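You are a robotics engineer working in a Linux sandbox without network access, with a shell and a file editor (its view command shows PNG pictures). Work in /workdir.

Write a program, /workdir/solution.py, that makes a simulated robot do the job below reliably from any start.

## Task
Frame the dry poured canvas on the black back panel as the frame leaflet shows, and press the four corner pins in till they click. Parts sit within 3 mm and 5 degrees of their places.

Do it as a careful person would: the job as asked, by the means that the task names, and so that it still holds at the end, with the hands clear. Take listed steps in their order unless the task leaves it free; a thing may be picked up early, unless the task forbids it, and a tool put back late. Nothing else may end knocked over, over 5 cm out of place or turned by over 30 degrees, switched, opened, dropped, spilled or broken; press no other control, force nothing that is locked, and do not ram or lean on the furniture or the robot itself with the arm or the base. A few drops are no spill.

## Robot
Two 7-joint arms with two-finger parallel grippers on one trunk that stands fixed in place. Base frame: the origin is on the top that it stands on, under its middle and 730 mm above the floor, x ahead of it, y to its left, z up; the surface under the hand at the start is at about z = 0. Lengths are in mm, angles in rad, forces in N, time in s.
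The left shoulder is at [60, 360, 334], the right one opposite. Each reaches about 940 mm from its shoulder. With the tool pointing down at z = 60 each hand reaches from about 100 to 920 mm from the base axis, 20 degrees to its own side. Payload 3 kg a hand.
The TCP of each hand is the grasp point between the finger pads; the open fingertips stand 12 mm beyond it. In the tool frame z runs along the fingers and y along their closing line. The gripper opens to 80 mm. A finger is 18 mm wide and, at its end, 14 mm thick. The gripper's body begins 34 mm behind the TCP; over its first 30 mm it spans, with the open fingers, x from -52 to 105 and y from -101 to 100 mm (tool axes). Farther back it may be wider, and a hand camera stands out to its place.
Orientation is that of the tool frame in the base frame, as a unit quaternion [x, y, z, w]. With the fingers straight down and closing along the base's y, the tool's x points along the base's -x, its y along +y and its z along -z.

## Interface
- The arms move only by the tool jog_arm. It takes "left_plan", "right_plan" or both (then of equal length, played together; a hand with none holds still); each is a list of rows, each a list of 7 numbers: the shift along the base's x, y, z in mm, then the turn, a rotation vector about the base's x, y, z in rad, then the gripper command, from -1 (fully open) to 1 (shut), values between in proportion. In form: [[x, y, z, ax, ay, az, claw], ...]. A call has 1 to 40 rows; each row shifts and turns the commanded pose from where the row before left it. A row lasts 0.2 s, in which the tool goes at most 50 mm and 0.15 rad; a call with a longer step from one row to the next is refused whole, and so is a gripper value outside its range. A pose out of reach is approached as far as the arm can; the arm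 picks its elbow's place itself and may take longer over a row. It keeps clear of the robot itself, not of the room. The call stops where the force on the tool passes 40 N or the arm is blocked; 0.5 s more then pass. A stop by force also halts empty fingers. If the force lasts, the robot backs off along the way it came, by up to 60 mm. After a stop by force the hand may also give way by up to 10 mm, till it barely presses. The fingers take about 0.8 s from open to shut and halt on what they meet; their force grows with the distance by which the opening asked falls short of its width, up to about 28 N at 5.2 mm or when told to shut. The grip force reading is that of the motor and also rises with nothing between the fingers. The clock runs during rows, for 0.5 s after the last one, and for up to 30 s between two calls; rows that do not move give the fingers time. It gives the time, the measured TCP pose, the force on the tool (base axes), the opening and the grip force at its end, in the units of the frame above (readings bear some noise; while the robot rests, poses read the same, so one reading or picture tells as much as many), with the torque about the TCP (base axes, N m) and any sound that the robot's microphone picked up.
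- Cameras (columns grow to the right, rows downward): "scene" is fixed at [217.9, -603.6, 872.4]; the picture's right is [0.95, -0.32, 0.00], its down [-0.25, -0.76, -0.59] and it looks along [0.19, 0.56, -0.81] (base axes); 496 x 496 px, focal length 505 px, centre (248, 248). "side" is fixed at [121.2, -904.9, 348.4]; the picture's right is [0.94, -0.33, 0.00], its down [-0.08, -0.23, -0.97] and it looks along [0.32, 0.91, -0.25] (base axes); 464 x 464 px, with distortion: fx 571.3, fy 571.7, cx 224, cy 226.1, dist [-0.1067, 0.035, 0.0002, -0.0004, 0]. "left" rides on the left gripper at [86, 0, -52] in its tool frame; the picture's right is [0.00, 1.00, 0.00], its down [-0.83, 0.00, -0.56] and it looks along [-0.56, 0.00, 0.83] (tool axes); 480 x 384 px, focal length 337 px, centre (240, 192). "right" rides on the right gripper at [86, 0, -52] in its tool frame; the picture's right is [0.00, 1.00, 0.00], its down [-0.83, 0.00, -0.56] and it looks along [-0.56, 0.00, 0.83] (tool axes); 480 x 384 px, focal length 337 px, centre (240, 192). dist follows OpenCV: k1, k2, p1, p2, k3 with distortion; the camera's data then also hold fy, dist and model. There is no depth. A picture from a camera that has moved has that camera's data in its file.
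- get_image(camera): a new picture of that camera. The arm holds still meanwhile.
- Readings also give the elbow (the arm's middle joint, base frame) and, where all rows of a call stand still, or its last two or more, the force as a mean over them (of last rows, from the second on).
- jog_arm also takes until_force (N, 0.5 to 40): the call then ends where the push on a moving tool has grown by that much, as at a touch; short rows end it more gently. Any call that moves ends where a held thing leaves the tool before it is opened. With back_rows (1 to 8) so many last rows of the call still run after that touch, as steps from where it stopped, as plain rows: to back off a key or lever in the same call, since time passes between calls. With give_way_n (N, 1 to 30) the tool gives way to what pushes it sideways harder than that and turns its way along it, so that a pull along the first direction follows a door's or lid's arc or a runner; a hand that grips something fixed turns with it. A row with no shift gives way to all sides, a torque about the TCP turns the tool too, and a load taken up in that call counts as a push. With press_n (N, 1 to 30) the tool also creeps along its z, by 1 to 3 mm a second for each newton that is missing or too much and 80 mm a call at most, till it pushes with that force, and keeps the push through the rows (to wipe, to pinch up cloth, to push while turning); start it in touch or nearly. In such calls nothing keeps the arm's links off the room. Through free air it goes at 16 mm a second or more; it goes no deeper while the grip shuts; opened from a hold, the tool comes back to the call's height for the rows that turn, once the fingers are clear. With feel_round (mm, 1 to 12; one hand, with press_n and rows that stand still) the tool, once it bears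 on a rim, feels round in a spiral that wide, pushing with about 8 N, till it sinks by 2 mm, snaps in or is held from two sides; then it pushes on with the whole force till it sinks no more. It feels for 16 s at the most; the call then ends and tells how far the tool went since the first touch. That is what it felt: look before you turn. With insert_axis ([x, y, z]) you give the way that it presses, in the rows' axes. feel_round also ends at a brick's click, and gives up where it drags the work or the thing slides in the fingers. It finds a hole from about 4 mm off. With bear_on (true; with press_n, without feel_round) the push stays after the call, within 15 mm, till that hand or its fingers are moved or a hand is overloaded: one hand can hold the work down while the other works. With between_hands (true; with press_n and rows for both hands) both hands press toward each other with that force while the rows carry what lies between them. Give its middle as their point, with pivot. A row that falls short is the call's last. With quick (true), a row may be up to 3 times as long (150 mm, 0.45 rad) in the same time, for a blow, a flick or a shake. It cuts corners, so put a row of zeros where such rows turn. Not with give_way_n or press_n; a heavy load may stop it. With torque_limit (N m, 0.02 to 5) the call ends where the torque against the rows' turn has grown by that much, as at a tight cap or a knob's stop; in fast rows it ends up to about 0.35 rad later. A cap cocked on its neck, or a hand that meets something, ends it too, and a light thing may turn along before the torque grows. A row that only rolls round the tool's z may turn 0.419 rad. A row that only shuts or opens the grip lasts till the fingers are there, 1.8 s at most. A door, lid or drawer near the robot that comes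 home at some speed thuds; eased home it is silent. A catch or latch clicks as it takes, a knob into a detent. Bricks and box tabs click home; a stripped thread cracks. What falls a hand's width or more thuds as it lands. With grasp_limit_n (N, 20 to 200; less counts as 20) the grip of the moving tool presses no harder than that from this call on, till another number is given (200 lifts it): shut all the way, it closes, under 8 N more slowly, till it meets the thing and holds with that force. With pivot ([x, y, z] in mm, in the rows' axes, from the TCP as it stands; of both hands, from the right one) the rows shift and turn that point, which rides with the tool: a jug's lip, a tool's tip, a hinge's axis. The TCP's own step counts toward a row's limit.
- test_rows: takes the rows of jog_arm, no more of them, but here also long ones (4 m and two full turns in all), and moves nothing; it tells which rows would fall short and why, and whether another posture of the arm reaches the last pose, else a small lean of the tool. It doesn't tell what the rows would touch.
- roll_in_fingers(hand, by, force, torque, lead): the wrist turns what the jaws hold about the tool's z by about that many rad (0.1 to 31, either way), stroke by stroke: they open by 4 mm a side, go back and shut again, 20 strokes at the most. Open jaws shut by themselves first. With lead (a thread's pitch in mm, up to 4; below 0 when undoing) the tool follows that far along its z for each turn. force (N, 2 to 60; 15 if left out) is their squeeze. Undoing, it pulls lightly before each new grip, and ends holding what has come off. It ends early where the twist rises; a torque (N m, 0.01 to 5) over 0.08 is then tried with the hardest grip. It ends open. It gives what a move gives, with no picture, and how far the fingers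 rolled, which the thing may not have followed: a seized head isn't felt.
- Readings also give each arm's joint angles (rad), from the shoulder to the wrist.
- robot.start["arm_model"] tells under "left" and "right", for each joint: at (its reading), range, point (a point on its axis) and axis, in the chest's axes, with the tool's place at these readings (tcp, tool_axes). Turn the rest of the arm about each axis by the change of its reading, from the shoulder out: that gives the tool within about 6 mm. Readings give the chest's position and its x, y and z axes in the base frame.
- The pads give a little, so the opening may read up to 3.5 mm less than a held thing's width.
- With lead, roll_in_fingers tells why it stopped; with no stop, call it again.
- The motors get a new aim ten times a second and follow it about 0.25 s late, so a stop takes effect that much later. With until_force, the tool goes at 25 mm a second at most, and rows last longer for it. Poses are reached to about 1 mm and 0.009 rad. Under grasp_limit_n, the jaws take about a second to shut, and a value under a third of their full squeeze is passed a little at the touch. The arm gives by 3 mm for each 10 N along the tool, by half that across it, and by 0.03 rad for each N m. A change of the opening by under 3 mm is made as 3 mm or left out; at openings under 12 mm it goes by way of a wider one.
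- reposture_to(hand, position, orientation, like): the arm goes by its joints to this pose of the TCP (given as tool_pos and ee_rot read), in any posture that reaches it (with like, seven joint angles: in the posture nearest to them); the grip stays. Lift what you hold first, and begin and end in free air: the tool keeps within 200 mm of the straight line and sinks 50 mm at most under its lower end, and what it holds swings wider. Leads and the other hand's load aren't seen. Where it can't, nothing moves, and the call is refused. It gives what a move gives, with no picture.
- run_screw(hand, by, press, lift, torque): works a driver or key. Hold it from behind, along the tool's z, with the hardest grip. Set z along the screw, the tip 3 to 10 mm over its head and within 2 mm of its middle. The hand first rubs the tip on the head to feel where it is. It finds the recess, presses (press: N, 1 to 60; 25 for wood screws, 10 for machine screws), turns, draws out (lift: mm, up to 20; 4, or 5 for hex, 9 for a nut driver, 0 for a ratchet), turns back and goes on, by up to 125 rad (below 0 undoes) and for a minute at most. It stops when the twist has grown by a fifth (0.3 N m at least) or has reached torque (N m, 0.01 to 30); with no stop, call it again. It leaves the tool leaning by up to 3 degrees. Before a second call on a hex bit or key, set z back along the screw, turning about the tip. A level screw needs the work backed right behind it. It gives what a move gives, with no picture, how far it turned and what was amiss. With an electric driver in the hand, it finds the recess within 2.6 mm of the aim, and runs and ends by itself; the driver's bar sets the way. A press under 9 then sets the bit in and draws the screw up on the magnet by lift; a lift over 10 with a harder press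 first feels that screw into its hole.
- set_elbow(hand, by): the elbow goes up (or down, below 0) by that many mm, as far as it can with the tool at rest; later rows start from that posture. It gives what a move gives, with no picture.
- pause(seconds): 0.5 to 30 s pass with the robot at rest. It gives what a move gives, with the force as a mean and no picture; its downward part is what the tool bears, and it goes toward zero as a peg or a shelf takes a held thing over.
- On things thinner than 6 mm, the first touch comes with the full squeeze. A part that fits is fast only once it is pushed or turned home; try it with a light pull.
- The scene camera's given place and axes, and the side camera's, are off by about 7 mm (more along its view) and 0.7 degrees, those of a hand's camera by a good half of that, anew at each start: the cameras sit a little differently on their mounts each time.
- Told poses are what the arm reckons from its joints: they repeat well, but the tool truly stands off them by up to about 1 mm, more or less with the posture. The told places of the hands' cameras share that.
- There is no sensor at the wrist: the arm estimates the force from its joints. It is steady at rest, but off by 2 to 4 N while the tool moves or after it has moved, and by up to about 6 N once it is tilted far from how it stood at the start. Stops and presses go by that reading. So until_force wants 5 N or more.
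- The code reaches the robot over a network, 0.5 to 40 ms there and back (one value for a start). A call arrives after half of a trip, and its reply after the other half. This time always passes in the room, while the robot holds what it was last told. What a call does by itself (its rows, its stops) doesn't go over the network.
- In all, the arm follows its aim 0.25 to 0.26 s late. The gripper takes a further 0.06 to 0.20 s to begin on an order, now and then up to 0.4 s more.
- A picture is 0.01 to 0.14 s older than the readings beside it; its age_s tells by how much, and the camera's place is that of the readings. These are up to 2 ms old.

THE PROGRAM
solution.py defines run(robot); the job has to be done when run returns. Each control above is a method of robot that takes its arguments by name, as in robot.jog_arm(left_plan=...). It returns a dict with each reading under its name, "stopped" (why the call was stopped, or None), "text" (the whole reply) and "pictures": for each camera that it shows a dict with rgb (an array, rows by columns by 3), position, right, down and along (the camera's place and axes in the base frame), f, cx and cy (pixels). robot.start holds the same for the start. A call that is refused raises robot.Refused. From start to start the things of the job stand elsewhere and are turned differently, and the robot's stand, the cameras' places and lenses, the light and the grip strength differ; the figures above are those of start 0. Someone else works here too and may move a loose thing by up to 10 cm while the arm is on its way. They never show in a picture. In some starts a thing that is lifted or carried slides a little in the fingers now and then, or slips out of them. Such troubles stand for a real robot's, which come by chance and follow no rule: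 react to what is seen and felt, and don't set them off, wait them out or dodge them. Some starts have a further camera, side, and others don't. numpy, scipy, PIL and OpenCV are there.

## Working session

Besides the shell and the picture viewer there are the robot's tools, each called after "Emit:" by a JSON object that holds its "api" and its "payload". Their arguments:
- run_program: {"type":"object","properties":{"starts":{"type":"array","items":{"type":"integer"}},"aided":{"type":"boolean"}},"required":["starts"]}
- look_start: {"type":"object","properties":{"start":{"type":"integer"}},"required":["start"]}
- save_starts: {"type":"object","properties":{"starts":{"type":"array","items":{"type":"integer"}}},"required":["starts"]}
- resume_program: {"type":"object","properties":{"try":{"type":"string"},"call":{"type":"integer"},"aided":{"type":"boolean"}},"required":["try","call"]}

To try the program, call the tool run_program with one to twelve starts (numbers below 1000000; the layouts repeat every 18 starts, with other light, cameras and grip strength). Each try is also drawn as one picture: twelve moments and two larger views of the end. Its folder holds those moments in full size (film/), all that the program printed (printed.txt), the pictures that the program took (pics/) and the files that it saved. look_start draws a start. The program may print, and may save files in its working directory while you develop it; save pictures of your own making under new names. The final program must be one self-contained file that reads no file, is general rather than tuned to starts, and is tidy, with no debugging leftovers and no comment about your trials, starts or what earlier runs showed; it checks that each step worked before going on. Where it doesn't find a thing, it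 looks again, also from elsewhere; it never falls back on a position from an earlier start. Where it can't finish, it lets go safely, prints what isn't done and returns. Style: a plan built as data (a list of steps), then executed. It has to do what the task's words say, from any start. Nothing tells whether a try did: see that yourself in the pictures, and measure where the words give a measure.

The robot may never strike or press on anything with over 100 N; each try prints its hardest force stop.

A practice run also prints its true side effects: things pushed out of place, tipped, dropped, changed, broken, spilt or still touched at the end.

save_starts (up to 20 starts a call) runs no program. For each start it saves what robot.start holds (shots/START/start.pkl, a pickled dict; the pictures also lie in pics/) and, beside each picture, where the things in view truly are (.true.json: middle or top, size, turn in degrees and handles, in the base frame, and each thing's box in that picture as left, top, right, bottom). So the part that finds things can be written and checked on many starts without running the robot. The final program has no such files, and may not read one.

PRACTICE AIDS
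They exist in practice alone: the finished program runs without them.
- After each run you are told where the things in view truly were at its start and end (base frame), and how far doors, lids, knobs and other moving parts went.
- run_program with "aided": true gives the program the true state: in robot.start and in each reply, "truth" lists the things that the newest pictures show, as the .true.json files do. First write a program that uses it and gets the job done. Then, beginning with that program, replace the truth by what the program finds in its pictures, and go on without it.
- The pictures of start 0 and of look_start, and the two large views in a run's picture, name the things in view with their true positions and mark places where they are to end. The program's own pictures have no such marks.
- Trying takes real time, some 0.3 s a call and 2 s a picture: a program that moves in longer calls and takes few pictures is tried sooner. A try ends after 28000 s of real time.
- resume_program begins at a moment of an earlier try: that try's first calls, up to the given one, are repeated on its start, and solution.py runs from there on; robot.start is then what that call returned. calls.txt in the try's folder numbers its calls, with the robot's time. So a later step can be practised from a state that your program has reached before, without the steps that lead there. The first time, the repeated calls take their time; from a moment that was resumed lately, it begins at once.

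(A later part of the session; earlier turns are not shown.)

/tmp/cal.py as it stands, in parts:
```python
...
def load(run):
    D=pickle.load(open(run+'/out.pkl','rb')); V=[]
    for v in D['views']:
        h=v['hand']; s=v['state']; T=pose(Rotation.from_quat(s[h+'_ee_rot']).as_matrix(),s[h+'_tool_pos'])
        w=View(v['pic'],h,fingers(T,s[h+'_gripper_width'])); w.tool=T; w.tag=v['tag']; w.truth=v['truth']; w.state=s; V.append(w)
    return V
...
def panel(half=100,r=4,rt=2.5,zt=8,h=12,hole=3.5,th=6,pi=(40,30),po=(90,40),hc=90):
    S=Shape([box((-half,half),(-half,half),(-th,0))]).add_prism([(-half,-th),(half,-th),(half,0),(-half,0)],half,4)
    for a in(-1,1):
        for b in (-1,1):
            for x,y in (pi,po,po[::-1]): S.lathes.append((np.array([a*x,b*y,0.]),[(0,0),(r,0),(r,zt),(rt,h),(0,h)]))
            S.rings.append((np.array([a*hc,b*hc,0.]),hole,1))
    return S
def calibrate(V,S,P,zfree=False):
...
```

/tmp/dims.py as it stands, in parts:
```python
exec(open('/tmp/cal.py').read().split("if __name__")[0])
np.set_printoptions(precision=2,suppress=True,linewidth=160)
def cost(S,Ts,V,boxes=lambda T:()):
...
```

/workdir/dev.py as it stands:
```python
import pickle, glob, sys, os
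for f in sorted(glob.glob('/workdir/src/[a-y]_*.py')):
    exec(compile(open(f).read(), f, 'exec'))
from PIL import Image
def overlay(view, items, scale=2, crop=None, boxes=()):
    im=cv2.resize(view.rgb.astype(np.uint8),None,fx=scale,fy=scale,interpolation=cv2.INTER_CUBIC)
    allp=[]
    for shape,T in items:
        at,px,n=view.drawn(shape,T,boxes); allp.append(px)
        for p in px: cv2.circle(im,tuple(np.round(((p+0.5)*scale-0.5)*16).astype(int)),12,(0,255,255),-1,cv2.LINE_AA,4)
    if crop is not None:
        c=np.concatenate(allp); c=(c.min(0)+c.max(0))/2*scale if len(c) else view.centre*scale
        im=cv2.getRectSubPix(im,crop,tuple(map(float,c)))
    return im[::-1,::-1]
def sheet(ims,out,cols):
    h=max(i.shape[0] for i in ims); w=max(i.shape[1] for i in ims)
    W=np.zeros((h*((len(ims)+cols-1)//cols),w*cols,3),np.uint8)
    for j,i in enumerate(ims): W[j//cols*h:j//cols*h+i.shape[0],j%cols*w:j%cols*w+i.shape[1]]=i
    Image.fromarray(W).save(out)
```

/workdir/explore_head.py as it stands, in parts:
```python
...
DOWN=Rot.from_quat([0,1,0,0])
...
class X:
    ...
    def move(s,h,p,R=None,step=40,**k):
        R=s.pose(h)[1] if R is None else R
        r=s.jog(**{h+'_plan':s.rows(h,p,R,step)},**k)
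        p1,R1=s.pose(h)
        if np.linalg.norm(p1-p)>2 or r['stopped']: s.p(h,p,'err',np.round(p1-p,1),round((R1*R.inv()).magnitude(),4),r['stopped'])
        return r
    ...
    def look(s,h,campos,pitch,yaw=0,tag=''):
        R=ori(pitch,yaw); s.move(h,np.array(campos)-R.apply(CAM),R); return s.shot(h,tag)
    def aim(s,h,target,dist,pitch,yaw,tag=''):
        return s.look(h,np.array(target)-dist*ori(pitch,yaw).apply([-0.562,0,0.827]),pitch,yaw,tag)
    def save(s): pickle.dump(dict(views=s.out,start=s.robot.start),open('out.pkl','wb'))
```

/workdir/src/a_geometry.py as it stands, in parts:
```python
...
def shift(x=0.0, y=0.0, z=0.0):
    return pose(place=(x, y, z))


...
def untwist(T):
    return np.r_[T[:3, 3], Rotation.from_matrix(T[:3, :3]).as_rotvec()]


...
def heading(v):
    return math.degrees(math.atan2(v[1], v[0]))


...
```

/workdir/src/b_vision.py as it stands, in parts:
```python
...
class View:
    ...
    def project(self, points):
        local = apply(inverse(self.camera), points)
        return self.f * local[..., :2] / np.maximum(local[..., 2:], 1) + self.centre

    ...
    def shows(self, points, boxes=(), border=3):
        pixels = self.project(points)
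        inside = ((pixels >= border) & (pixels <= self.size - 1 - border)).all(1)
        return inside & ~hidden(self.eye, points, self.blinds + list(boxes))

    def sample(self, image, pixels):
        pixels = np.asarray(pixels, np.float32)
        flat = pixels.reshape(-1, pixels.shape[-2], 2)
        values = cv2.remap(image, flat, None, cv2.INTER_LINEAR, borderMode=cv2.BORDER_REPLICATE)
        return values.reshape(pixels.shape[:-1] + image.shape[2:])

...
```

View /workdir/v/a.png

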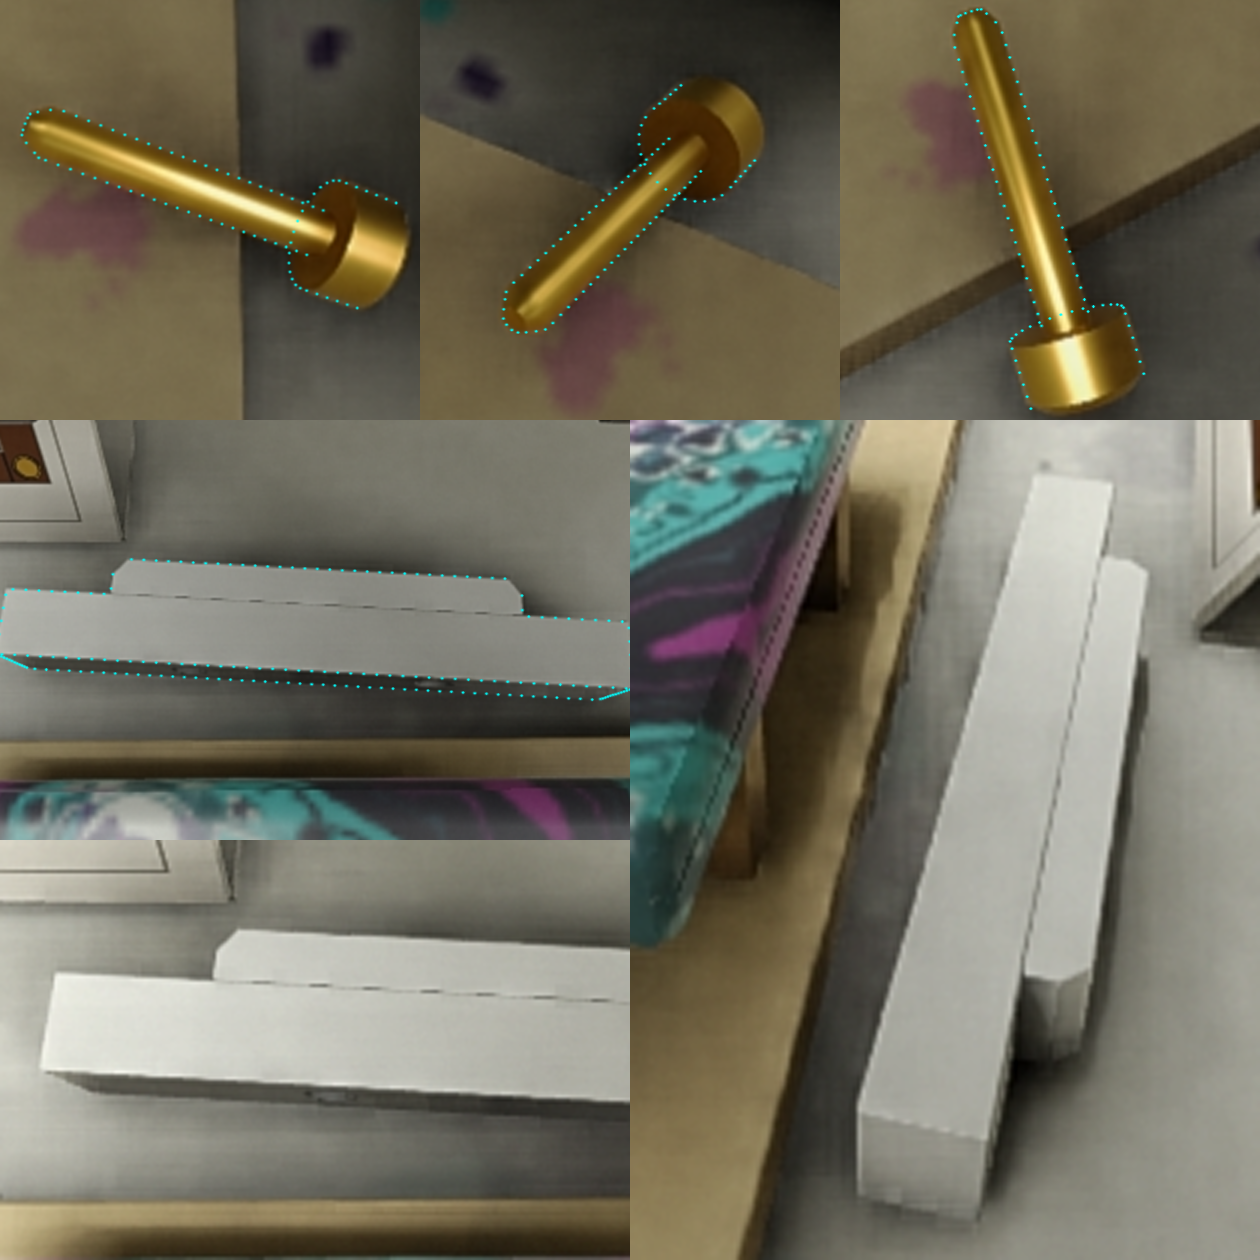

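```bash
cd /workdir
cat explore_head.py > solution.py; cat >> solution.py <<'E'
def run(robot):
    x=X(robot)
    x.move('left',[380,430,350],DOWN); x.move('right',[380,-330,350],DOWN)
    g=x.look('right',[330,20,440],34,0,'first')
    P=np.array([t['centre'] for t in g['truth'] if t['name'] in('back panel','framing board')][0]); P[2]=20
    for h,s in (('right',-1),('left',1)):
        if s>0: x.move(h,[380,200,300],DOWN)
        x.aim(h,P,240,20,s*50,'cal'); x.aim(h,P,240,-5,0,'cal'); x.aim(h,P,240,34,0,'cal');  x.aim(h,P,240,10,-s*100,'cal')
        for dy in ((-120,-245,-370) if s<0 else (60,200,340)):
            x.look(h,[P[0],P[1]+dy,345],34,-s*90,'survey')
        x.move(h,[380,s*430,350],DOWN)
    x.save()
E
```

```text
(no output)
```

Emit:
{"api": "run_program", "payload": {"starts": [180,181,182,183,184,185,188,189,190,192,194,197], "aided": true}}

```text
start 180: the program ran to its end; ended at 43 s after 35 calls; force stops 0; side effects: none; picture: runs/007_start180/film.png
truly, at the start (base frame, mm): canvas spacer middle [195.0, -199.0, 13.0], turned 92.0 degrees; canvas spacer middle [284.0, -343.0, 25.0], turned 58.0 degrees; dry poured canvas middle [413.0, -332.0, 51.0], turned -90.0 degrees; lower frame rail middle [274.0, 75.0, 29.0], turned -3.0 degrees; upper frame rail middle [493.0, 4.0, 29.0], turned -88.0 degrees; lower frame rail middle [301.0, 228.0, 29.0], turned -8.0 degrees; upper frame rail middle [353.0, 287.0, 29.0], turned 0.0 degrees; corner pin middle [476.0, -137.0, 17.0], turned 29.0 degrees; corner pin middle [198.0, -11.0, 13.0], turned -163.0 degrees; frame leaflet middle [631.0, -71.0, 133.0], turned -88.0 degrees; folded purple paint shirt middle [339.0, -557.0, 31.0], turned -89.0 degrees; folded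 teal paint shirt middle [338.0, -565.0, 10.0], turned -91.0 degrees; back panel middle [353.0, -52.0, 21.0], turned -90.0 degrees; framing board middle [353.0, -52.0, 28.0], turned -90.0 degrees
truly, at the end (base frame, mm): canvas spacer middle [195.0, -199.0, 13.0], turned 92.0 degrees; canvas spacer middle [284.0, -343.0, 25.0], turned 58.0 degrees; dry poured canvas middle [413.0, -332.0, 51.0], turned -90.0 degrees; lower frame rail middle [274.0, 75.0, 29.0], turned -3.0 degrees; upper frame rail middle [493.0, 4.0, 29.0], turned -88.0 degrees; lower frame rail middle [301.0, 228.0, 29.0], turned -8.0 degrees; upper frame rail middle [353.0, 287.0, 29.0], turned 0.0 degrees; corner pin middle [416.0, -170.0, 17.0], turned 110.0 degrees; corner pin middle [476.0, -137.0, 17.0], turned 29.0 degrees; corner pin middle [198.0, -11.0, 13.0], turned -163.0 degrees; yellow paint shirt middle [369.0, 471.0, 36.0], its own corners (two of the hem, then the upper outer ends) [[373.0, 392.0, 5.0], [365.0, 464.0, 5.0], [467.0, 520.0, 5.0], [292.0, 416.0, 5.0]], the middle of its top edge [392.0, 555.0, 9.0], 20% lying open; laundry tray middle [378.0, 468.0, 25.0], turned 0.0 degrees; folded purple paint shirt middle [339.0, -557.0, 31.0], turned -89.0 degrees; folded teal paint shirt middle [338.0, -565.0, 10.0], turned -91.0 degrees

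start 181: the program ran to its end; ended at 45 s after 35 calls; force stops 0; side effects: none; picture: runs/007_start181/film.png
truly, at the start (base frame, mm): canvas spacer middle [293.0, -332.0, 25.0], turned -90.0 degrees; canvas spacer middle [198.0, -288.0, 23.0], turned 34.0 degrees; dry poured canvas middle [413.0, -332.0, 51.0], turned -90.0 degrees; lower frame rail middle [419.0, 104.0, 29.0], turned -15.0 degrees; upper frame rail middle [353.0, 171.0, 29.0], turned 0.0 degrees; lower frame rail middle [421.0, 249.0, 29.0], turned 3.0 degrees; upper frame rail middle [353.0, 287.0, 29.0], turned 0.0 degrees; corner pin middle [195.0, -38.0, 12.0], turned 177.0 degrees; corner pin middle [477.0, -188.0, 17.0], turned 60.0 degrees; corner pin middle [181.0, -426.0, 6.0], turned 65.0 degrees; corner pin middle [369.0, -234.0, 17.0], turned -106.0 degrees; frame leaflet middle [645.0, -95.0, 133.0], turned -92.0 degrees; folded purple paint shirt middle [339.0, -557.0, 31.0], turned -89.0 degrees; folded teal paint shirt middle [338.0, -565.0, 10.0], turned -91.0 degrees; framing board middle [353.0, -52.0, 28.0], turned -90.0 degrees; back panel middle [353.0, -52.0, 21.0], turned -90.0 degrees
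truly, at the end (base frame, mm): canvas spacer middle [293.0, -332.0, 25.0], turned -90.0 degrees; canvas spacer middle [198.0, -288.0, 23.0], turned 34.0 degrees; dry poured canvas middle [413.0, -332.0, 51.0], turned -90.0 degrees; lower frame rail middle [419.0, 104.0, 29.0], turned -15.0 degrees; upper frame rail middle [353.0, 171.0, 29.0], turned 0.0 degrees; lower frame rail middle [421.0, 249.0, 29.0], turned 3.0 degrees; upper frame rail middle [353.0, 287.0, 29.0], turned 0.0 degrees; corner pin middle [195.0, -38.0, 12.0], turned 177.0 degrees; corner pin middle [477.0, -188.0, 17.0], turned 60.0 degrees; corner pin middle [181.0, -426.0, 6.0], turned 65.0 degrees; corner pin middle [369.0, -234.0, 17.0], turned -106.0 degrees; yellow paint shirt middle [369.0, 471.0, 36.0], its own corners (two of the hem, then the upper outer ends) [[373.0, 392.0, 5.0], [365.0, 464.0, 5.0], [467.0, 520.0, 5.0], [292.0, 416.0, 5.0]], the middle of its top edge [392.0, 555.0, 9.0], 20% lying open; laundry tray middle [378.0, 468.0, 25.0], turned 0.0 degrees; folded purple paint shirt middle [339.0, -557.0, 31.0], turned -89.0 degrees; folded teal paint shirt middle [338.0, -565.0, 10.0], turned -91.0 degrees

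start 182: the program ran to its end; ended at 41 s after 35 calls; force stops 0; side effects: none; picture: runs/007_start182/film.png
truly, at the start (base frame, mm): canvas spacer middle [294.0, -271.0, 25.0], turned 1.0 degrees; canvas spacer middle [141.0, -98.0, 21.0], turned -112.0 degrees; dry poured canvas middle [363.0, -182.0, 51.0], turned -90.0 degrees; lower frame rail middle [261.0, 281.0, 29.0], turned 180.0 degrees; upper frame rail middle [303.0, 321.0, 29.0], turned 0.0 degrees; lower frame rail middle [303.0, 379.0, 29.0], turned 0.0 degrees; upper frame rail middle [366.0, 441.0, 29.0], turned 12.0 degrees; corner pin middle [444.0, 74.0, 18.0], turned 29.0 degrees; corner pin middle [456.0, 0.0, 13.0], turned 25.0 degrees; corner pin middle [445.0, 45.0, 16.0], turned 20.0 degrees; corner pin middle [151.0, -244.0, 13.0], turned -172.0 degrees; frame leaflet middle [597.0, 98.0, 133.0], turned -90.0 degrees; back panel middle [303.0, 98.0, 21.0], turned -90.0 degrees; framing board middle [303.0, 98.0, 28.0], turned -90.0 degrees
truly, at the end (base frame, mm): canvas spacer middle [294.0, -271.0, 25.0], turned 1.0 degrees; canvas spacer middle [141.0, -98.0, 21.0], turned -112.0 degrees; dry poured canvas middle [363.0, -182.0, 51.0], turned -90.0 degrees; lower frame rail middle [261.0, 281.0, 29.0], turned 180.0 degrees; upper frame rail middle [303.0, 321.0, 29.0], turned 0.0 degrees; lower frame rail middle [303.0, 379.0, 29.0], turned 0.0 degrees; upper frame rail middle [366.0, 441.0, 29.0], turned 12.0 degrees; corner pin middle [444.0, 74.0, 18.0], turned 29.0 degrees; corner pin middle [456.0, 0.0, 13.0], turned 25.0 degrees; corner pin middle [445.0, 45.0, 16.0], turned 20.0 degrees; corner pin middle [151.0, -244.0, 13.0], turned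 -172.0 degrees; folded purple paint shirt middle [289.0, -407.0, 31.0], turned -89.0 degrees; folded teal paint shirt middle [288.0, -415.0, 10.0], turned -91.0 degrees; yellow paint shirt middle [319.0, 621.0, 36.0], its own corners (two of the hem, then the upper outer ends) [[323.0, 542.0, 5.0], [315.0, 614.0, 5.0], [417.0, 670.0, 5.0], [242.0, 566.0, 5.0]], the middle of its top edge [342.0, 705.0, 9.0], 20% lying open; laundry tray middle [328.0, 618.0, 25.0], turned 0.0 degrees

start 183: the program ran to its end; ended at 41 s after 35 calls; force stops 0; side effects: none; picture: runs/007_start183/film.png
truly, at the start (base frame, mm): canvas spacer middle [293.0, -332.0, 25.0], turned -90.0 degrees; canvas spacer middle [218.0, -262.0, 25.0], turned 100.0 degrees; dry poured canvas middle [413.0, -332.0, 51.0], turned -90.0 degrees; lower frame rail middle [353.0, 113.0, 29.0], turned 0.0 degrees; upper frame rail middle [492.0, -23.0, 29.0], turned 86.0 degrees; lower frame rail middle [353.0, 229.0, 29.0], turned 0.0 degrees; upper frame rail middle [285.0, 303.0, 29.0], turned 168.0 degrees; corner pin middle [211.0, -152.0, 17.0], turned 155.0 degrees; corner pin middle [373.0, -185.0, 17.0], turned -82.0 degrees; corner pin middle [399.0, -233.0, 17.0], turned -70.0 degrees; corner pin middle [536.0, -170.0, 5.0], turned 171.0 degrees; frame leaflet middle [643.0, 25.0, 133.0], turned -90.0 degrees; folded purple paint shirt middle [339.0, -557.0, 31.0], turned -89.0 degrees; framing board middle [353.0, -52.0, 28.0], turned -90.0 degrees; back panel middle [353.0, -52.0, 21.0], turned -90.0 degrees; folded teal paint shirt middle [338.0, -565.0, 10.0], turned -91.0 degrees
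truly, at the end (base frame, mm): canvas spacer middle [293.0, -332.0, 25.0], turned -90.0 degrees; canvas spacer middle [218.0, -262.0, 25.0], turned 100.0 degrees; dry poured canvas middle [413.0, -332.0, 51.0], turned -90.0 degrees; lower frame rail middle [353.0, 113.0, 29.0], turned 0.0 degrees; upper frame rail middle [492.0, -23.0, 29.0], turned 86.0 degrees; lower frame rail middle [353.0, 229.0, 29.0], turned 0.0 degrees; upper frame rail middle [285.0, 303.0, 29.0], turned 168.0 degrees; corner pin middle [211.0, -152.0, 17.0], turned 155.0 degrees; corner pin middle [373.0, -185.0, 17.0], turned -82.0 degrees; corner pin middle [399.0, -233.0, 17.0], turned -70.0 degrees; corner pin middle [536.0, -170.0, 5.0], turned 171.0 degrees; yellow paint shirt middle [369.0, 471.0, 36.0], its own corners (two of the hem, then the upper outer ends) [[373.0, 392.0, 5.0], [365.0, 464.0, 5.0], [467.0, 520.0, 5.0], [292.0, 416.0, 5.0]], the middle of its top edge [392.0, 555.0, 9.0], 20% lying open; laundry tray middle [378.0, 468.0, 25.0], turned 0.0 degrees; folded purple paint shirt middle [339.0, -557.0, 31.0], turned -89.0 degrees; folded teal paint shirt middle [338.0, -565.0, 10.0], turned -91.0 degrees

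start 184: the program ran to its end; ended at 43 s after 35 calls; force stops 0; side effects: none; picture: runs/007_start184/film.png
truly, at the start (base frame, mm): canvas spacer middle [293.0, -332.0, 25.0], turned -90.0 degrees; canvas spacer middle [194.0, -296.0, 21.0], turned -71.0 degrees; dry poured canvas middle [413.0, -332.0, 51.0], turned -90.0 degrees; lower frame rail middle [191.0, -58.0, 26.0], turned 69.0 degrees; upper frame rail middle [311.0, 135.0, 29.0], turned 0.0 degrees; lower frame rail middle [353.0, 229.0, 29.0], turned 0.0 degrees; upper frame rail middle [353.0, 287.0, 29.0], turned 0.0 degrees; corner pin middle [535.0, -84.0, 5.0], turned -164.0 degrees; corner pin middle [358.0, -175.0, 21.0], turned -139.0 degrees; corner pin middle [353.0, 84.0, 17.0], turned 6.0 degrees; corner pin middle [233.0, -180.0, 17.0], turned 160.0 degrees; frame leaflet middle [645.0, -55.0, 133.0], turned -89.0 degrees; folded purple paint shirt middle [339.0, -557.0, 31.0], turned -89.0 degrees; back panel middle [353.0, -52.0, 21.0], turned -90.0 degrees
truly, at the end (base frame, mm): canvas spacer middle [293.0, -332.0, 25.0], turned -90.0 degrees; canvas spacer middle [194.0, -296.0, 21.0], turned -71.0 degrees; dry poured canvas middle [413.0, -332.0, 51.0], turned -90.0 degrees; lower frame rail middle [191.0, -58.0, 26.0], turned 69.0 degrees; upper frame rail middle [311.0, 135.0, 29.0], turned 0.0 degrees; lower frame rail middle [353.0, 229.0, 29.0], turned 0.0 degrees; upper frame rail middle [353.0, 287.0, 29.0], turned 0.0 degrees; corner pin middle [535.0, -84.0, 5.0], turned -164.0 degrees; corner pin middle [358.0, -175.0, 21.0], turned -139.0 degrees; corner pin middle [353.0, 84.0, 17.0], turned 6.0 degrees; corner pin middle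 [233.0, -180.0, 17.0], turned 160.0 degrees; yellow paint shirt middle [369.0, 471.0, 36.0], its own corners (two of the hem, then the upper outer ends) [[373.0, 392.0, 5.0], [365.0, 464.0, 5.0], [467.0, 520.0, 5.0], [292.0, 416.0, 5.0]], the middle of its top edge [392.0, 555.0, 9.0], 20% lying open; laundry tray middle [378.0, 468.0, 25.0], turned 0.0 degrees; folded purple paint shirt middle [339.0, -557.0, 31.0], turned -89.0 degrees

start 185: the program ran to its end; ended at 41 s after 35 calls; force stops 0; side effects: none; picture: runs/007_start185/film.png
truly, at the start (base frame, mm): canvas spacer middle [293.0, -332.0, 25.0], turned -90.0 degrees; canvas spacer middle [271.0, -185.0, 25.0], turned 179.0 degrees; dry poured canvas middle [413.0, -332.0, 51.0], turned -90.0 degrees; lower frame rail middle [238.0, 136.0, 29.0], turned 169.0 degrees; upper frame rail middle [258.0, 74.0, 29.0], turned 179.0 degrees; lower frame rail middle [392.0, 226.0, 29.0], turned -3.0 degrees; upper frame rail middle [303.0, 287.0, 29.0], turned -6.0 degrees; corner pin middle [209.0, 20.0, 15.0], turned 154.0 degrees; corner pin middle [232.0, -215.0, 17.0], turned 85.0 degrees; corner pin middle [185.0, -353.0, 5.0], turned 163.0 degrees; corner pin middle [478.0, -17.0, 21.0], turned 41.0 degrees; frame leaflet middle [630.0, -40.0, 133.0], turned -88.0 degrees; folded purple paint shirt middle [339.0, -557.0, 31.0], turned -89.0 degrees; folded teal paint shirt middle [338.0, -565.0, 10.0], turned -91.0 degrees; framing board middle [353.0, -52.0, 28.0], turned -90.0 degrees; back panel middle [353.0, -52.0, 21.0], turned -90.0 degrees
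truly, at the end (base frame, mm): canvas spacer middle [293.0, -332.0, 25.0], turned -90.0 degrees; canvas spacer middle [271.0, -185.0, 25.0], turned 179.0 degrees; dry poured canvas middle [413.0, -332.0, 51.0], turned -90.0 degrees; lower frame rail middle [238.0, 136.0, 29.0], turned 169.0 degrees; upper frame rail middle [258.0, 74.0, 29.0], turned 179.0 degrees; lower frame rail middle [392.0, 226.0, 29.0], turned -3.0 degrees; upper frame rail middle [303.0, 287.0, 29.0], turned -6.0 degrees; corner pin middle [209.0, 20.0, 15.0], turned 154.0 degrees; corner pin middle [232.0, -215.0, 17.0], turned 85.0 degrees; corner pin middle [185.0, -353.0, 5.0], turned 163.0 degrees; corner pin middle [478.0, -17.0, 21.0], turned 41.0 degrees; yellow paint shirt middle [369.0, 471.0, 36.0], its own corners (two of the hem, then the upper outer ends) [[373.0, 392.0, 5.0], [365.0, 464.0, 5.0], [467.0, 520.0, 5.0], [292.0, 416.0, 5.0]], the middle of its top edge [392.0, 555.0, 9.0], 20% lying open; laundry tray middle [378.0, 468.0, 25.0], turned 0.0 degrees; folded purple paint shirt middle [339.0, -557.0, 31.0], turned -89.0 degrees; folded teal paint shirt middle [338.0, -565.0, 10.0], turned -91.0 degrees

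start 188: the program ran to its end; ended at 41 s after 35 calls; force stops 0; side effects: none; picture: runs/007_start188/film.png
truly, at the start (base frame, mm): canvas spacer middle [177.0, -216.0, 10.0], turned 96.0 degrees; canvas spacer middle [238.0, -232.0, 25.0], turned -90.0 degrees; dry poured canvas middle [413.0, -232.0, 51.0], turned -90.0 degrees; lower frame rail middle [353.0, 213.0, 29.0], turned 0.0 degrees; upper frame rail middle [353.0, 271.0, 29.0], turned 0.0 degrees; lower frame rail middle [421.0, 322.0, 29.0], turned 3.0 degrees; upper frame rail middle [332.0, 387.0, 29.0], turned -4.0 degrees; corner pin middle [203.0, 177.0, 13.0], turned -39.0 degrees; corner pin middle [234.0, 29.0, 17.0], turned -21.0 degrees; corner pin middle [157.0, -124.0, 5.0], turned -136.0 degrees; corner pin middle [196.0, -27.0, 12.0], turned 150.0 degrees; frame leaflet middle [637.0, 8.0, 133.0], turned -90.0 degrees; yellow paint shirt middle [369.0, 571.0, 36.0], its own corners (two of the hem, then the upper outer ends) [[373.0, 492.0, 5.0], [365.0, 564.0, 5.0], [467.0, 620.0, 5.0], [292.0, 516.0, 5.0]], the middle of its top edge [392.0, 655.0, 9.0], 20% lying open; laundry tray middle [378.0, 568.0, 25.0], turned 0.0 degrees; framing board middle [353.0, 48.0, 28.0], turned -90.0 degrees; folded purple paint shirt middle [339.0, -457.0, 31.0], turned -89.0 degrees
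truly, at the end (base frame, mm): canvas spacer middle [177.0, -216.0, 10.0], turned 96.0 degrees; canvas spacer middle [238.0, -232.0, 25.0], turned -90.0 degrees; dry poured canvas middle [413.0, -232.0, 51.0], turned -90.0 degrees; lower frame rail middle [353.0, 213.0, 29.0], turned 0.0 degrees; upper frame rail middle [353.0, 271.0, 29.0], turned 0.0 degrees; lower frame rail middle [421.0, 322.0, 29.0], turned 3.0 degrees; upper frame rail middle [332.0, 387.0, 29.0], turned -4.0 degrees; corner pin middle [203.0, 177.0, 13.0], turned -39.0 degrees; corner pin middle [234.0, 29.0, 17.0], turned -21.0 degrees; corner pin middle [157.0, -124.0, 5.0], turned -136.0 degrees; corner pin middle [196.0, -27.0, 12.0], turned 150.0 degrees; folded purple paint shirt middle [339.0, -457.0, 31.0], turned -89.0 degrees; yellow paint shirt middle [369.0, 571.0, 36.0], its own corners (two of the hem, then the upper outer ends) [[373.0, 492.0, 5.0], [365.0, 564.0, 5.0], [467.0, 620.0, 5.0], [292.0, 516.0, 5.0]], the middle of its top edge [392.0, 655.0, 9.0], 20% lying open; folded teal paint shirt middle [338.0, -465.0, 10.0], turned -91.0 degrees; laundry tray middle [378.0, 568.0, 25.0], turned 0.0 degrees

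start 189: the program ran to its end; ended at 44 s after 35 calls; force stops 0; side effects: none; picture: runs/007_start189/film.png
truly, at the start (base frame, mm): canvas spacer middle [258.0, -243.0, 25.0], turned 29.0 degrees; canvas spacer middle [225.0, -72.0, 25.0], turned 89.0 degrees; dry poured canvas middle [413.0, -232.0, 51.0], turned -90.0 degrees; lower frame rail middle [399.0, 218.0, 29.0], turned -2.0 degrees; upper frame rail middle [353.0, 271.0, 29.0], turned 0.0 degrees; lower frame rail middle [353.0, 329.0, 29.0], turned 0.0 degrees; upper frame rail middle [353.0, 387.0, 29.0], turned 0.0 degrees; corner pin middle [216.0, -307.0, 17.0], turned 101.0 degrees; corner pin middle [220.0, 148.0, 17.0], turned -99.0 degrees; corner pin middle [474.0, -98.0, 17.0], turned 80.0 degrees; corner pin middle [375.0, -339.0, 12.0], turned -93.0 degrees; frame leaflet middle [638.0, 135.0, 133.0], turned -91.0 degrees; back panel middle [353.0, 48.0, 21.0], turned -90.0 degrees; framing board middle [353.0, 48.0, 28.0], turned -90.0 degrees; folded purple paint shirt middle [339.0, -457.0, 31.0], turned -89.0 degrees
truly, at the end (base frame, mm): canvas spacer middle [258.0, -243.0, 25.0], turned 29.0 degrees; canvas spacer middle [225.0, -72.0, 25.0], turned 89.0 degrees; dry poured canvas middle [413.0, -232.0, 51.0], turned -90.0 degrees; lower frame rail middle [399.0, 218.0, 29.0], turned -2.0 degrees; upper frame rail middle [353.0, 271.0, 29.0], turned 0.0 degrees; lower frame rail middle [353.0, 329.0, 29.0], turned 0.0 degrees; upper frame rail middle [353.0, 387.0, 29.0], turned 0.0 degrees; corner pin middle [216.0, -307.0, 17.0], turned 101.0 degrees; corner pin middle [220.0, 148.0, 17.0], turned -99.0 degrees; corner pin middle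 [474.0, -98.0, 17.0], turned 80.0 degrees; corner pin middle [375.0, -339.0, 12.0], turned -93.0 degrees; folded purple paint shirt middle [339.0, -457.0, 31.0], turned -89.0 degrees; folded teal paint shirt middle [338.0, -465.0, 10.0], turned -91.0 degrees; yellow paint shirt middle [369.0, 571.0, 36.0], its own corners (two of the hem, then the upper outer ends) [[373.0, 492.0, 5.0], [365.0, 564.0, 5.0], [467.0, 620.0, 5.0], [292.0, 516.0, 5.0]], the middle of its top edge [392.0, 655.0, 9.0], 20% lying open; laundry tray middle [378.0, 568.0, 25.0], turned 0.0 degrees

start 190: the program ran to its end; ended at 44 s after 35 calls; force stops 0; side effects: none; picture: runs/007_start190/film.png
truly, at the start (base frame, mm): canvas spacer middle [243.0, -182.0, 25.0], turned -90.0 degrees; canvas spacer middle [164.0, -152.0, 25.0], turned 65.0 degrees; dry poured canvas middle [363.0, -182.0, 51.0], turned -90.0 degrees; lower frame rail middle [303.0, 263.0, 29.0], turned 0.0 degrees; upper frame rail middle [303.0, 321.0, 29.0], turned 0.0 degrees; lower frame rail middle [303.0, 379.0, 29.0], turned 0.0 degrees; upper frame rail middle [303.0, 437.0, 29.0], turned 0.0 degrees; corner pin middle [290.0, -37.0, 17.0], turned -57.0 degrees; corner pin middle [182.0, -276.0, 16.0], turned -9.0 degrees; corner pin middle [446.0, 155.0, 17.0], turned 45.0 degrees; corner pin middle [463.0, 176.0, 5.0], turned -16.0 degrees; frame leaflet middle [592.0, 105.0, 133.0], turned -93.0 degrees
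truly, at the end (base frame, mm): canvas spacer middle [243.0, -182.0, 25.0], turned -90.0 degrees; canvas spacer middle [164.0, -152.0, 25.0], turned 65.0 degrees; dry poured canvas middle [363.0, -182.0, 51.0], turned -90.0 degrees; lower frame rail middle [303.0, 263.0, 29.0], turned 0.0 degrees; upper frame rail middle [303.0, 321.0, 29.0], turned 0.0 degrees; lower frame rail middle [303.0, 379.0, 29.0], turned 0.0 degrees; upper frame rail middle [303.0, 437.0, 29.0], turned 0.0 degrees; corner pin middle [290.0, -37.0, 17.0], turned -57.0 degrees; corner pin middle [182.0, -276.0, 16.0], turned -9.0 degrees; corner pin middle [446.0, 155.0, 17.0], turned 45.0 degrees; corner pin middle [463.0, 176.0, 5.0], turned -16.0 degrees; folded purple paint shirt middle [289.0, -407.0, 31.0], turned -89.0 degrees; folded teal paint shirt middle [288.0, -415.0, 10.0], turned -91.0 degrees; yellow paint shirt middle [319.0, 621.0, 36.0], its own corners (two of the hem, then the upper outer ends) [[323.0, 542.0, 5.0], [315.0, 614.0, 5.0], [417.0, 670.0, 5.0], [242.0, 566.0, 5.0]], the middle of its top edge [342.0, 705.0, 9.0], 20% lying open; laundry tray middle [328.0, 618.0, 25.0], turned 0.0 degrees

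start 192: the program ran to its end; ended at 41 s after 35 calls; force stops 0; side effects: none; picture: runs/007_start192/film.png
truly, at the start (base frame, mm): canvas spacer middle [525.0, -186.0, 10.0], turned 87.0 degrees; canvas spacer middle [192.0, -160.0, 21.0], turned 73.0 degrees; dry poured canvas middle [413.0, -182.0, 51.0], turned -90.0 degrees; lower frame rail middle [298.0, 254.0, 29.0], turned 17.0 degrees; upper frame rail middle [353.0, 321.0, 29.0], turned 0.0 degrees; lower frame rail middle [353.0, 379.0, 29.0], turned 0.0 degrees; upper frame rail middle [290.0, 448.0, 29.0], turned -169.0 degrees; corner pin middle [276.0, -279.0, 17.0], turned -104.0 degrees; corner pin middle [396.0, -28.0, 17.0], turned -67.0 degrees; corner pin middle [343.0, -33.0, 17.0], turned -90.0 degrees; corner pin middle [511.0, 37.0, 12.0], turned 28.0 degrees; frame leaflet middle [650.0, 74.0, 133.0], turned -91.0 degrees; yellow paint shirt middle [369.0, 621.0, 36.0], its own corners (two of the hem, then the upper outer ends) [[373.0, 542.0, 5.0], [365.0, 614.0, 5.0], [467.0, 670.0, 5.0], [292.0, 566.0, 5.0]], the middle of its top edge [392.0, 705.0, 9.0], 20% lying open; laundry tray middle [378.0, 618.0, 25.0], turned 0.0 degrees; framing board middle [353.0, 98.0, 28.0], turned -90.0 degrees; back panel middle [353.0, 98.0, 21.0], turned -90.0 degrees
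truly, at the end (base frame, mm): canvas spacer middle [525.0, -186.0, 10.0], turned 87.0 degrees; canvas spacer middle [192.0, -160.0, 21.0], turned 73.0 degrees; dry poured canvas middle [413.0, -182.0, 51.0], turned -90.0 degrees; lower frame rail middle [298.0, 254.0, 29.0], turned 17.0 degrees; upper frame rail middle [353.0, 321.0, 29.0], turned 0.0 degrees; lower frame rail middle [353.0, 379.0, 29.0], turned 0.0 degrees; upper frame rail middle [290.0, 448.0, 29.0], turned -169.0 degrees; corner pin middle [276.0, -279.0, 17.0], turned -104.0 degrees; corner pin middle [396.0, -28.0, 17.0], turned -67.0 degrees; corner pin middle [343.0, -33.0, 17.0], turned -90.0 degrees; corner pin middle [511.0, 37.0, 12.0], turned 28.0 degrees; folded purple paint shirt middle [339.0, -407.0, 31.0], turned -89.0 degrees; folded teal paint shirt middle [338.0, -415.0, 10.0], turned -91.0 degrees; yellow paint shirt middle [369.0, 621.0, 36.0], its own corners (two of the hem, then the upper outer ends) [[373.0, 542.0, 5.0], [365.0, 614.0, 5.0], [467.0, 670.0, 5.0], [292.0, 566.0, 5.0]], the middle of its top edge [392.0, 705.0, 9.0], 20% lying open; laundry tray middle [378.0, 618.0, 25.0], turned 0.0 degrees

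start 194: the program ran to its end; ended at 42 s after 35 calls; force stops 0; side effects: none; picture: runs/007_start194/film.png
truly, at the start (base frame, mm): canvas spacer middle [293.0, -232.0, 25.0], turned -90.0 degrees; canvas spacer middle [238.0, -232.0, 25.0], turned -90.0 degrees; dry poured canvas middle [413.0, -232.0, 51.0], turned -90.0 degrees; lower frame rail middle [353.0, 213.0, 29.0], turned 0.0 degrees; upper frame rail middle [353.0, 271.0, 29.0], turned 0.0 degrees; lower frame rail middle [353.0, 329.0, 29.0], turned 0.0 degrees; upper frame rail middle [335.0, 393.0, 29.0], turned -170.0 degrees; corner pin middle [504.0, 83.0, 12.0], turned 0.0 degrees; corner pin middle [498.0, 35.0, 15.0], turned 53.0 degrees; frame leaflet middle [651.0, 20.0, 133.0], turned -90.0 degrees; back panel middle [353.0, 48.0, 21.0], turned -90.0 degrees; framing board middle [353.0, 48.0, 28.0], turned -90.0 degrees; yellow paint shirt middle [369.0, 571.0, 36.0], its own corners (two of the hem, then the upper outer ends) [[373.0, 492.0, 5.0], [365.0, 564.0, 5.0], [467.0, 620.0, 5.0], [292.0, 516.0, 5.0]], the middle of its top edge [392.0, 655.0, 9.0], 20% lying open; laundry tray middle [378.0, 568.0, 25.0], turned 0.0 degrees
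truly, at the end (base frame, mm): canvas spacer middle [293.0, -232.0, 25.0], turned -90.0 degrees; canvas spacer middle [238.0, -232.0, 25.0], turned -90.0 degrees; dry poured canvas middle [413.0, -232.0, 51.0], turned -90.0 degrees; lower frame rail middle [353.0, 213.0, 29.0], turned 0.0 degrees; upper frame rail middle [353.0, 271.0, 29.0], turned 0.0 degrees; lower frame rail middle [353.0, 329.0, 29.0], turned 0.0 degrees; upper frame rail middle [335.0, 393.0, 29.0], turned -170.0 degrees; corner pin middle [504.0, 83.0, 12.0], turned 0.0 degrees; corner pin middle [498.0, 35.0, 15.0], turned 53.0 degrees; folded purple paint shirt middle [339.0, -457.0, 31.0], turned -89.0 degrees; folded teal paint shirt middle [338.0, -465.0, 10.0], turned -91.0 degrees; yellow paint shirt middle [369.0, 571.0, 36.0], its own corners (two of the hem, then the upper outer ends) [[373.0, 492.0, 5.0], [365.0, 564.0, 5.0], [467.0, 620.0, 5.0], [292.0, 516.0, 5.0]], the middle of its top edge [392.0, 655.0, 9.0], 20% lying open; laundry tray middle [378.0, 568.0, 25.0], turned 0.0 degrees

start 197: the program ran to its end; ended at 42 s after 35 calls; force stops 0; side effects: none; picture: runs/007_start197/film.png
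truly, at the start (base frame, mm): canvas spacer middle [242.0, -340.0, 25.0], turned 77.0 degrees; canvas spacer middle [188.0, -332.0, 25.0], turned -90.0 degrees; dry poured canvas middle [363.0, -332.0, 51.0], turned -90.0 degrees; lower frame rail middle [364.0, 86.0, 29.0], turned 179.0 degrees; upper frame rail middle [234.0, 135.0, 29.0], turned -4.0 degrees; lower frame rail middle [263.0, 216.0, 29.0], turned -4.0 degrees; upper frame rail middle [355.0, 293.0, 29.0], turned -175.0 degrees; corner pin middle [196.0, -186.0, 17.0], turned 169.0 degrees; corner pin middle [161.0, -47.0, 16.0], turned 173.0 degrees; corner pin middle [297.0, -190.0, 17.0], turned -109.0 degrees; corner pin middle [176.0, -107.0, 17.0], turned -103.0 degrees; frame leaflet middle [586.0, -25.0, 133.0], turned -89.0 degrees; back panel middle [303.0, -52.0, 21.0], turned -90.0 degrees; framing board middle [303.0, -52.0, 28.0], turned -90.0 degrees; folded purple paint shirt middle [289.0, -557.0, 31.0], turned -89.0 degrees; folded teal paint shirt middle [288.0, -565.0, 10.0], turned -91.0 degrees
truly, at the end (base frame, mm): canvas spacer middle [242.0, -340.0, 25.0], turned 77.0 degrees; canvas spacer middle [188.0, -332.0, 25.0], turned -90.0 degrees; dry poured canvas middle [363.0, -332.0, 51.0], turned -90.0 degrees; lower frame rail middle [364.0, 86.0, 29.0], turned 179.0 degrees; upper frame rail middle [234.0, 135.0, 29.0], turned -4.0 degrees; lower frame rail middle [263.0, 216.0, 29.0], turned -4.0 degrees; upper frame rail middle [355.0, 293.0, 29.0], turned -175.0 degrees; corner pin middle [196.0, -186.0, 17.0], turned 169.0 degrees; corner pin middle [161.0, -47.0, 16.0], turned 173.0 degrees; corner pin middle [297.0, -190.0, 17.0], turned -109.0 degrees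; corner pin middle [176.0, -107.0, 17.0], turned -103.0 degrees; yellow paint shirt middle [319.0, 471.0, 36.0], its own corners (two of the hem, then the upper outer ends) [[323.0, 392.0, 5.0], [315.0, 464.0, 5.0], [417.0, 520.0, 5.0], [242.0, 416.0, 5.0]], the middle of its top edge [342.0, 555.0, 9.0], 20% lying open; laundry tray middle [328.0, 468.0, 25.0], turned 0.0 degrees; folded purple paint shirt middle [289.0, -557.0, 31.0], turned -89.0 degrees; folded teal paint shirt middle [288.0, -565.0, 10.0], turned -91.0 degrees
```

```bash
cd /workdir && cat > /tmp/mos.py <<'E'
exec(open("/tmp/dims.py").read().split("\nif __name__")[0])
ims=[]
for run in sorted(glob.glob('runs/007_*')):
    V=load(run); P0=[t['centre'] for t in V[0].truth if t['name'] in('back panel','framing board')][0]
    M,P,res=calibrate([v for v in V if v.tag=='cal'],panel(h=10,zt=7,th=8,r=3.8,rt=2.7),shift(P0[0],P0[1],20),True)
    print(run,P[:3,3]-[P0[0],P0[1],0],round(heading(P[:3,0]),2),[untwist(M[h])*[1,1,1,57.3,57.3,57.3] for h in M],np.mean(res).round(2), open(run+'/log.txt').read())
    for v in V: v.camera=v.told@M[v.hand]
    xs=np.arange(230,-240,-1.25); ys=np.arange(430,-480,-1.25)
    G=np.stack(np.meshgrid(xs,ys,indexing='ij'),-1); G=np.dstack([G+P[:2,3],np.full(G.shape[:2],17)])
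    out=np.zeros(G.shape,np.float32); best=np.full(G.shape[:2],1e9)
    for v in V:
        if v.tag!='survey': continue
        ok=v.shows(G.reshape(-1,3)).reshape(G.shape[:2]); d=np.where(ok,np.linalg.norm(G-v.eye,axis=2),1e9)
        m=d<best; best[m]=d[m]; out[m]=v.sample(v.rgb,v.project(G))[m]
    im=out.astype(np.uint8).copy(); cv2.putText(im,run[-3:]+' L%d'%(int(run[-3:])%18),(5,20),0,0.7,(255,255,255),2); ims.append(im)
sheet(ims,'v/a.png',3)
E
python3 /tmp/mos.py
```

```text
runs/007_start180 [-0.59 -0.41 20.21] 0.26 [array([-2.66, -2.51, -5.27, -0.16,  0.74, -0.41]), array([-3.1 , -1.36, -0.18,  0.01,  0.4 ,  0.13])] 0.43 
runs/007_start181 [-0.01  0.12 20.57] 0.02 [array([-5.32,  1.52,  6.76,  0.41, -0.35,  0.09]), array([ 1.14, -5.59,  0.54,  0.36,  0.29, -0.27])] 0.45 
runs/007_start182 [-0.46 -0.53 20.5 ] -0.01 [array([ 0.16, -4.77,  1.14,  0.14, -0.02, -0.08]), array([-6.23,  1.41,  4.49, -0.16,  0.06, -0.17])] 0.37 
runs/007_start183 [-0.42 -0.51 20.46] -0.25 [array([-0.21, -1.44, -0.56, -0.26,  0.12,  0.61]), array([-0.16,  3.93,  3.84, -0.34,  0.05,  0.24])] 0.35 
runs/007_start184 [-0.4   0.26 20.24] -0.21 [array([-0.33,  0.98, -1.59, -0.2 ,  0.04, -0.09]), array([-0.42,  1.22,  4.29,  0.27, -0.83,  0.38])] 0.39 
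runs/007_start185 [ 0.21  0.51 20.2 ] -0.1 [array([ 6.41,  0.99, -1.18, -0.13, -0.47,  0.2 ]), array([-2.15,  0.21,  3.93, -0.12,  0.22,  0.02])] 0.36 right [380, -430, 350] err [ 0.8 -0.7  1.7] 0.0117 None

runs/007_start188 [-0.37  0.2  20.5 ] 0.43 [array([-0.33,  3.07,  2.78,  0.07,  0.3 ,  0.06]), array([-1.75, -1.91,  3.  ,  0.09,  0.08, -0.4 ])] 0.36 
runs/007_start189 [-0.2   0.99 20.51] 0.16 [array([ 2.99,  0.75, -2.95, -0.21,  0.02, -0.29]), array([ 0.66, -2.89,  0.48,  0.15, -0.1 , -0.56])] 0.36 
runs/007_start190 [ 0.43  0.38 20.78] 0.08 [array([-0.16,  0.35, -0.14,  0.04, -0.07, -0.12]), array([-0.11,  2.63, -3.62, -0.38,  0.5 , -0.49])] 0.4 
runs/007_start192 [-0.24  0.31 20.6 ] -0.04 [array([ 4.73, -1.18, -0.52,  0.21,  0.35,  0.3 ]), array([ 1.56, -1.32, -6.64,  0.15, -0.4 ,  0.05])] 0.41 
runs/007_start194 [ 0.39 -0.29 20.53] -0.14 [array([-1.84, -0.17, -4.47,  0.15,  0.11,  0.38]), array([ 0.83, -0.29,  6.07, -0.38, -0.03, -0.03])] 0.42 
runs/007_start197 [ 1.01  0.55 20.32] 0.18 [array([ 0.28, -0.17, -7.52,  0.64, -0.45, -0.51]), array([-1.52,  1.66, -2.97,  0.08, -0.07, -0.39])] 0.43 
```

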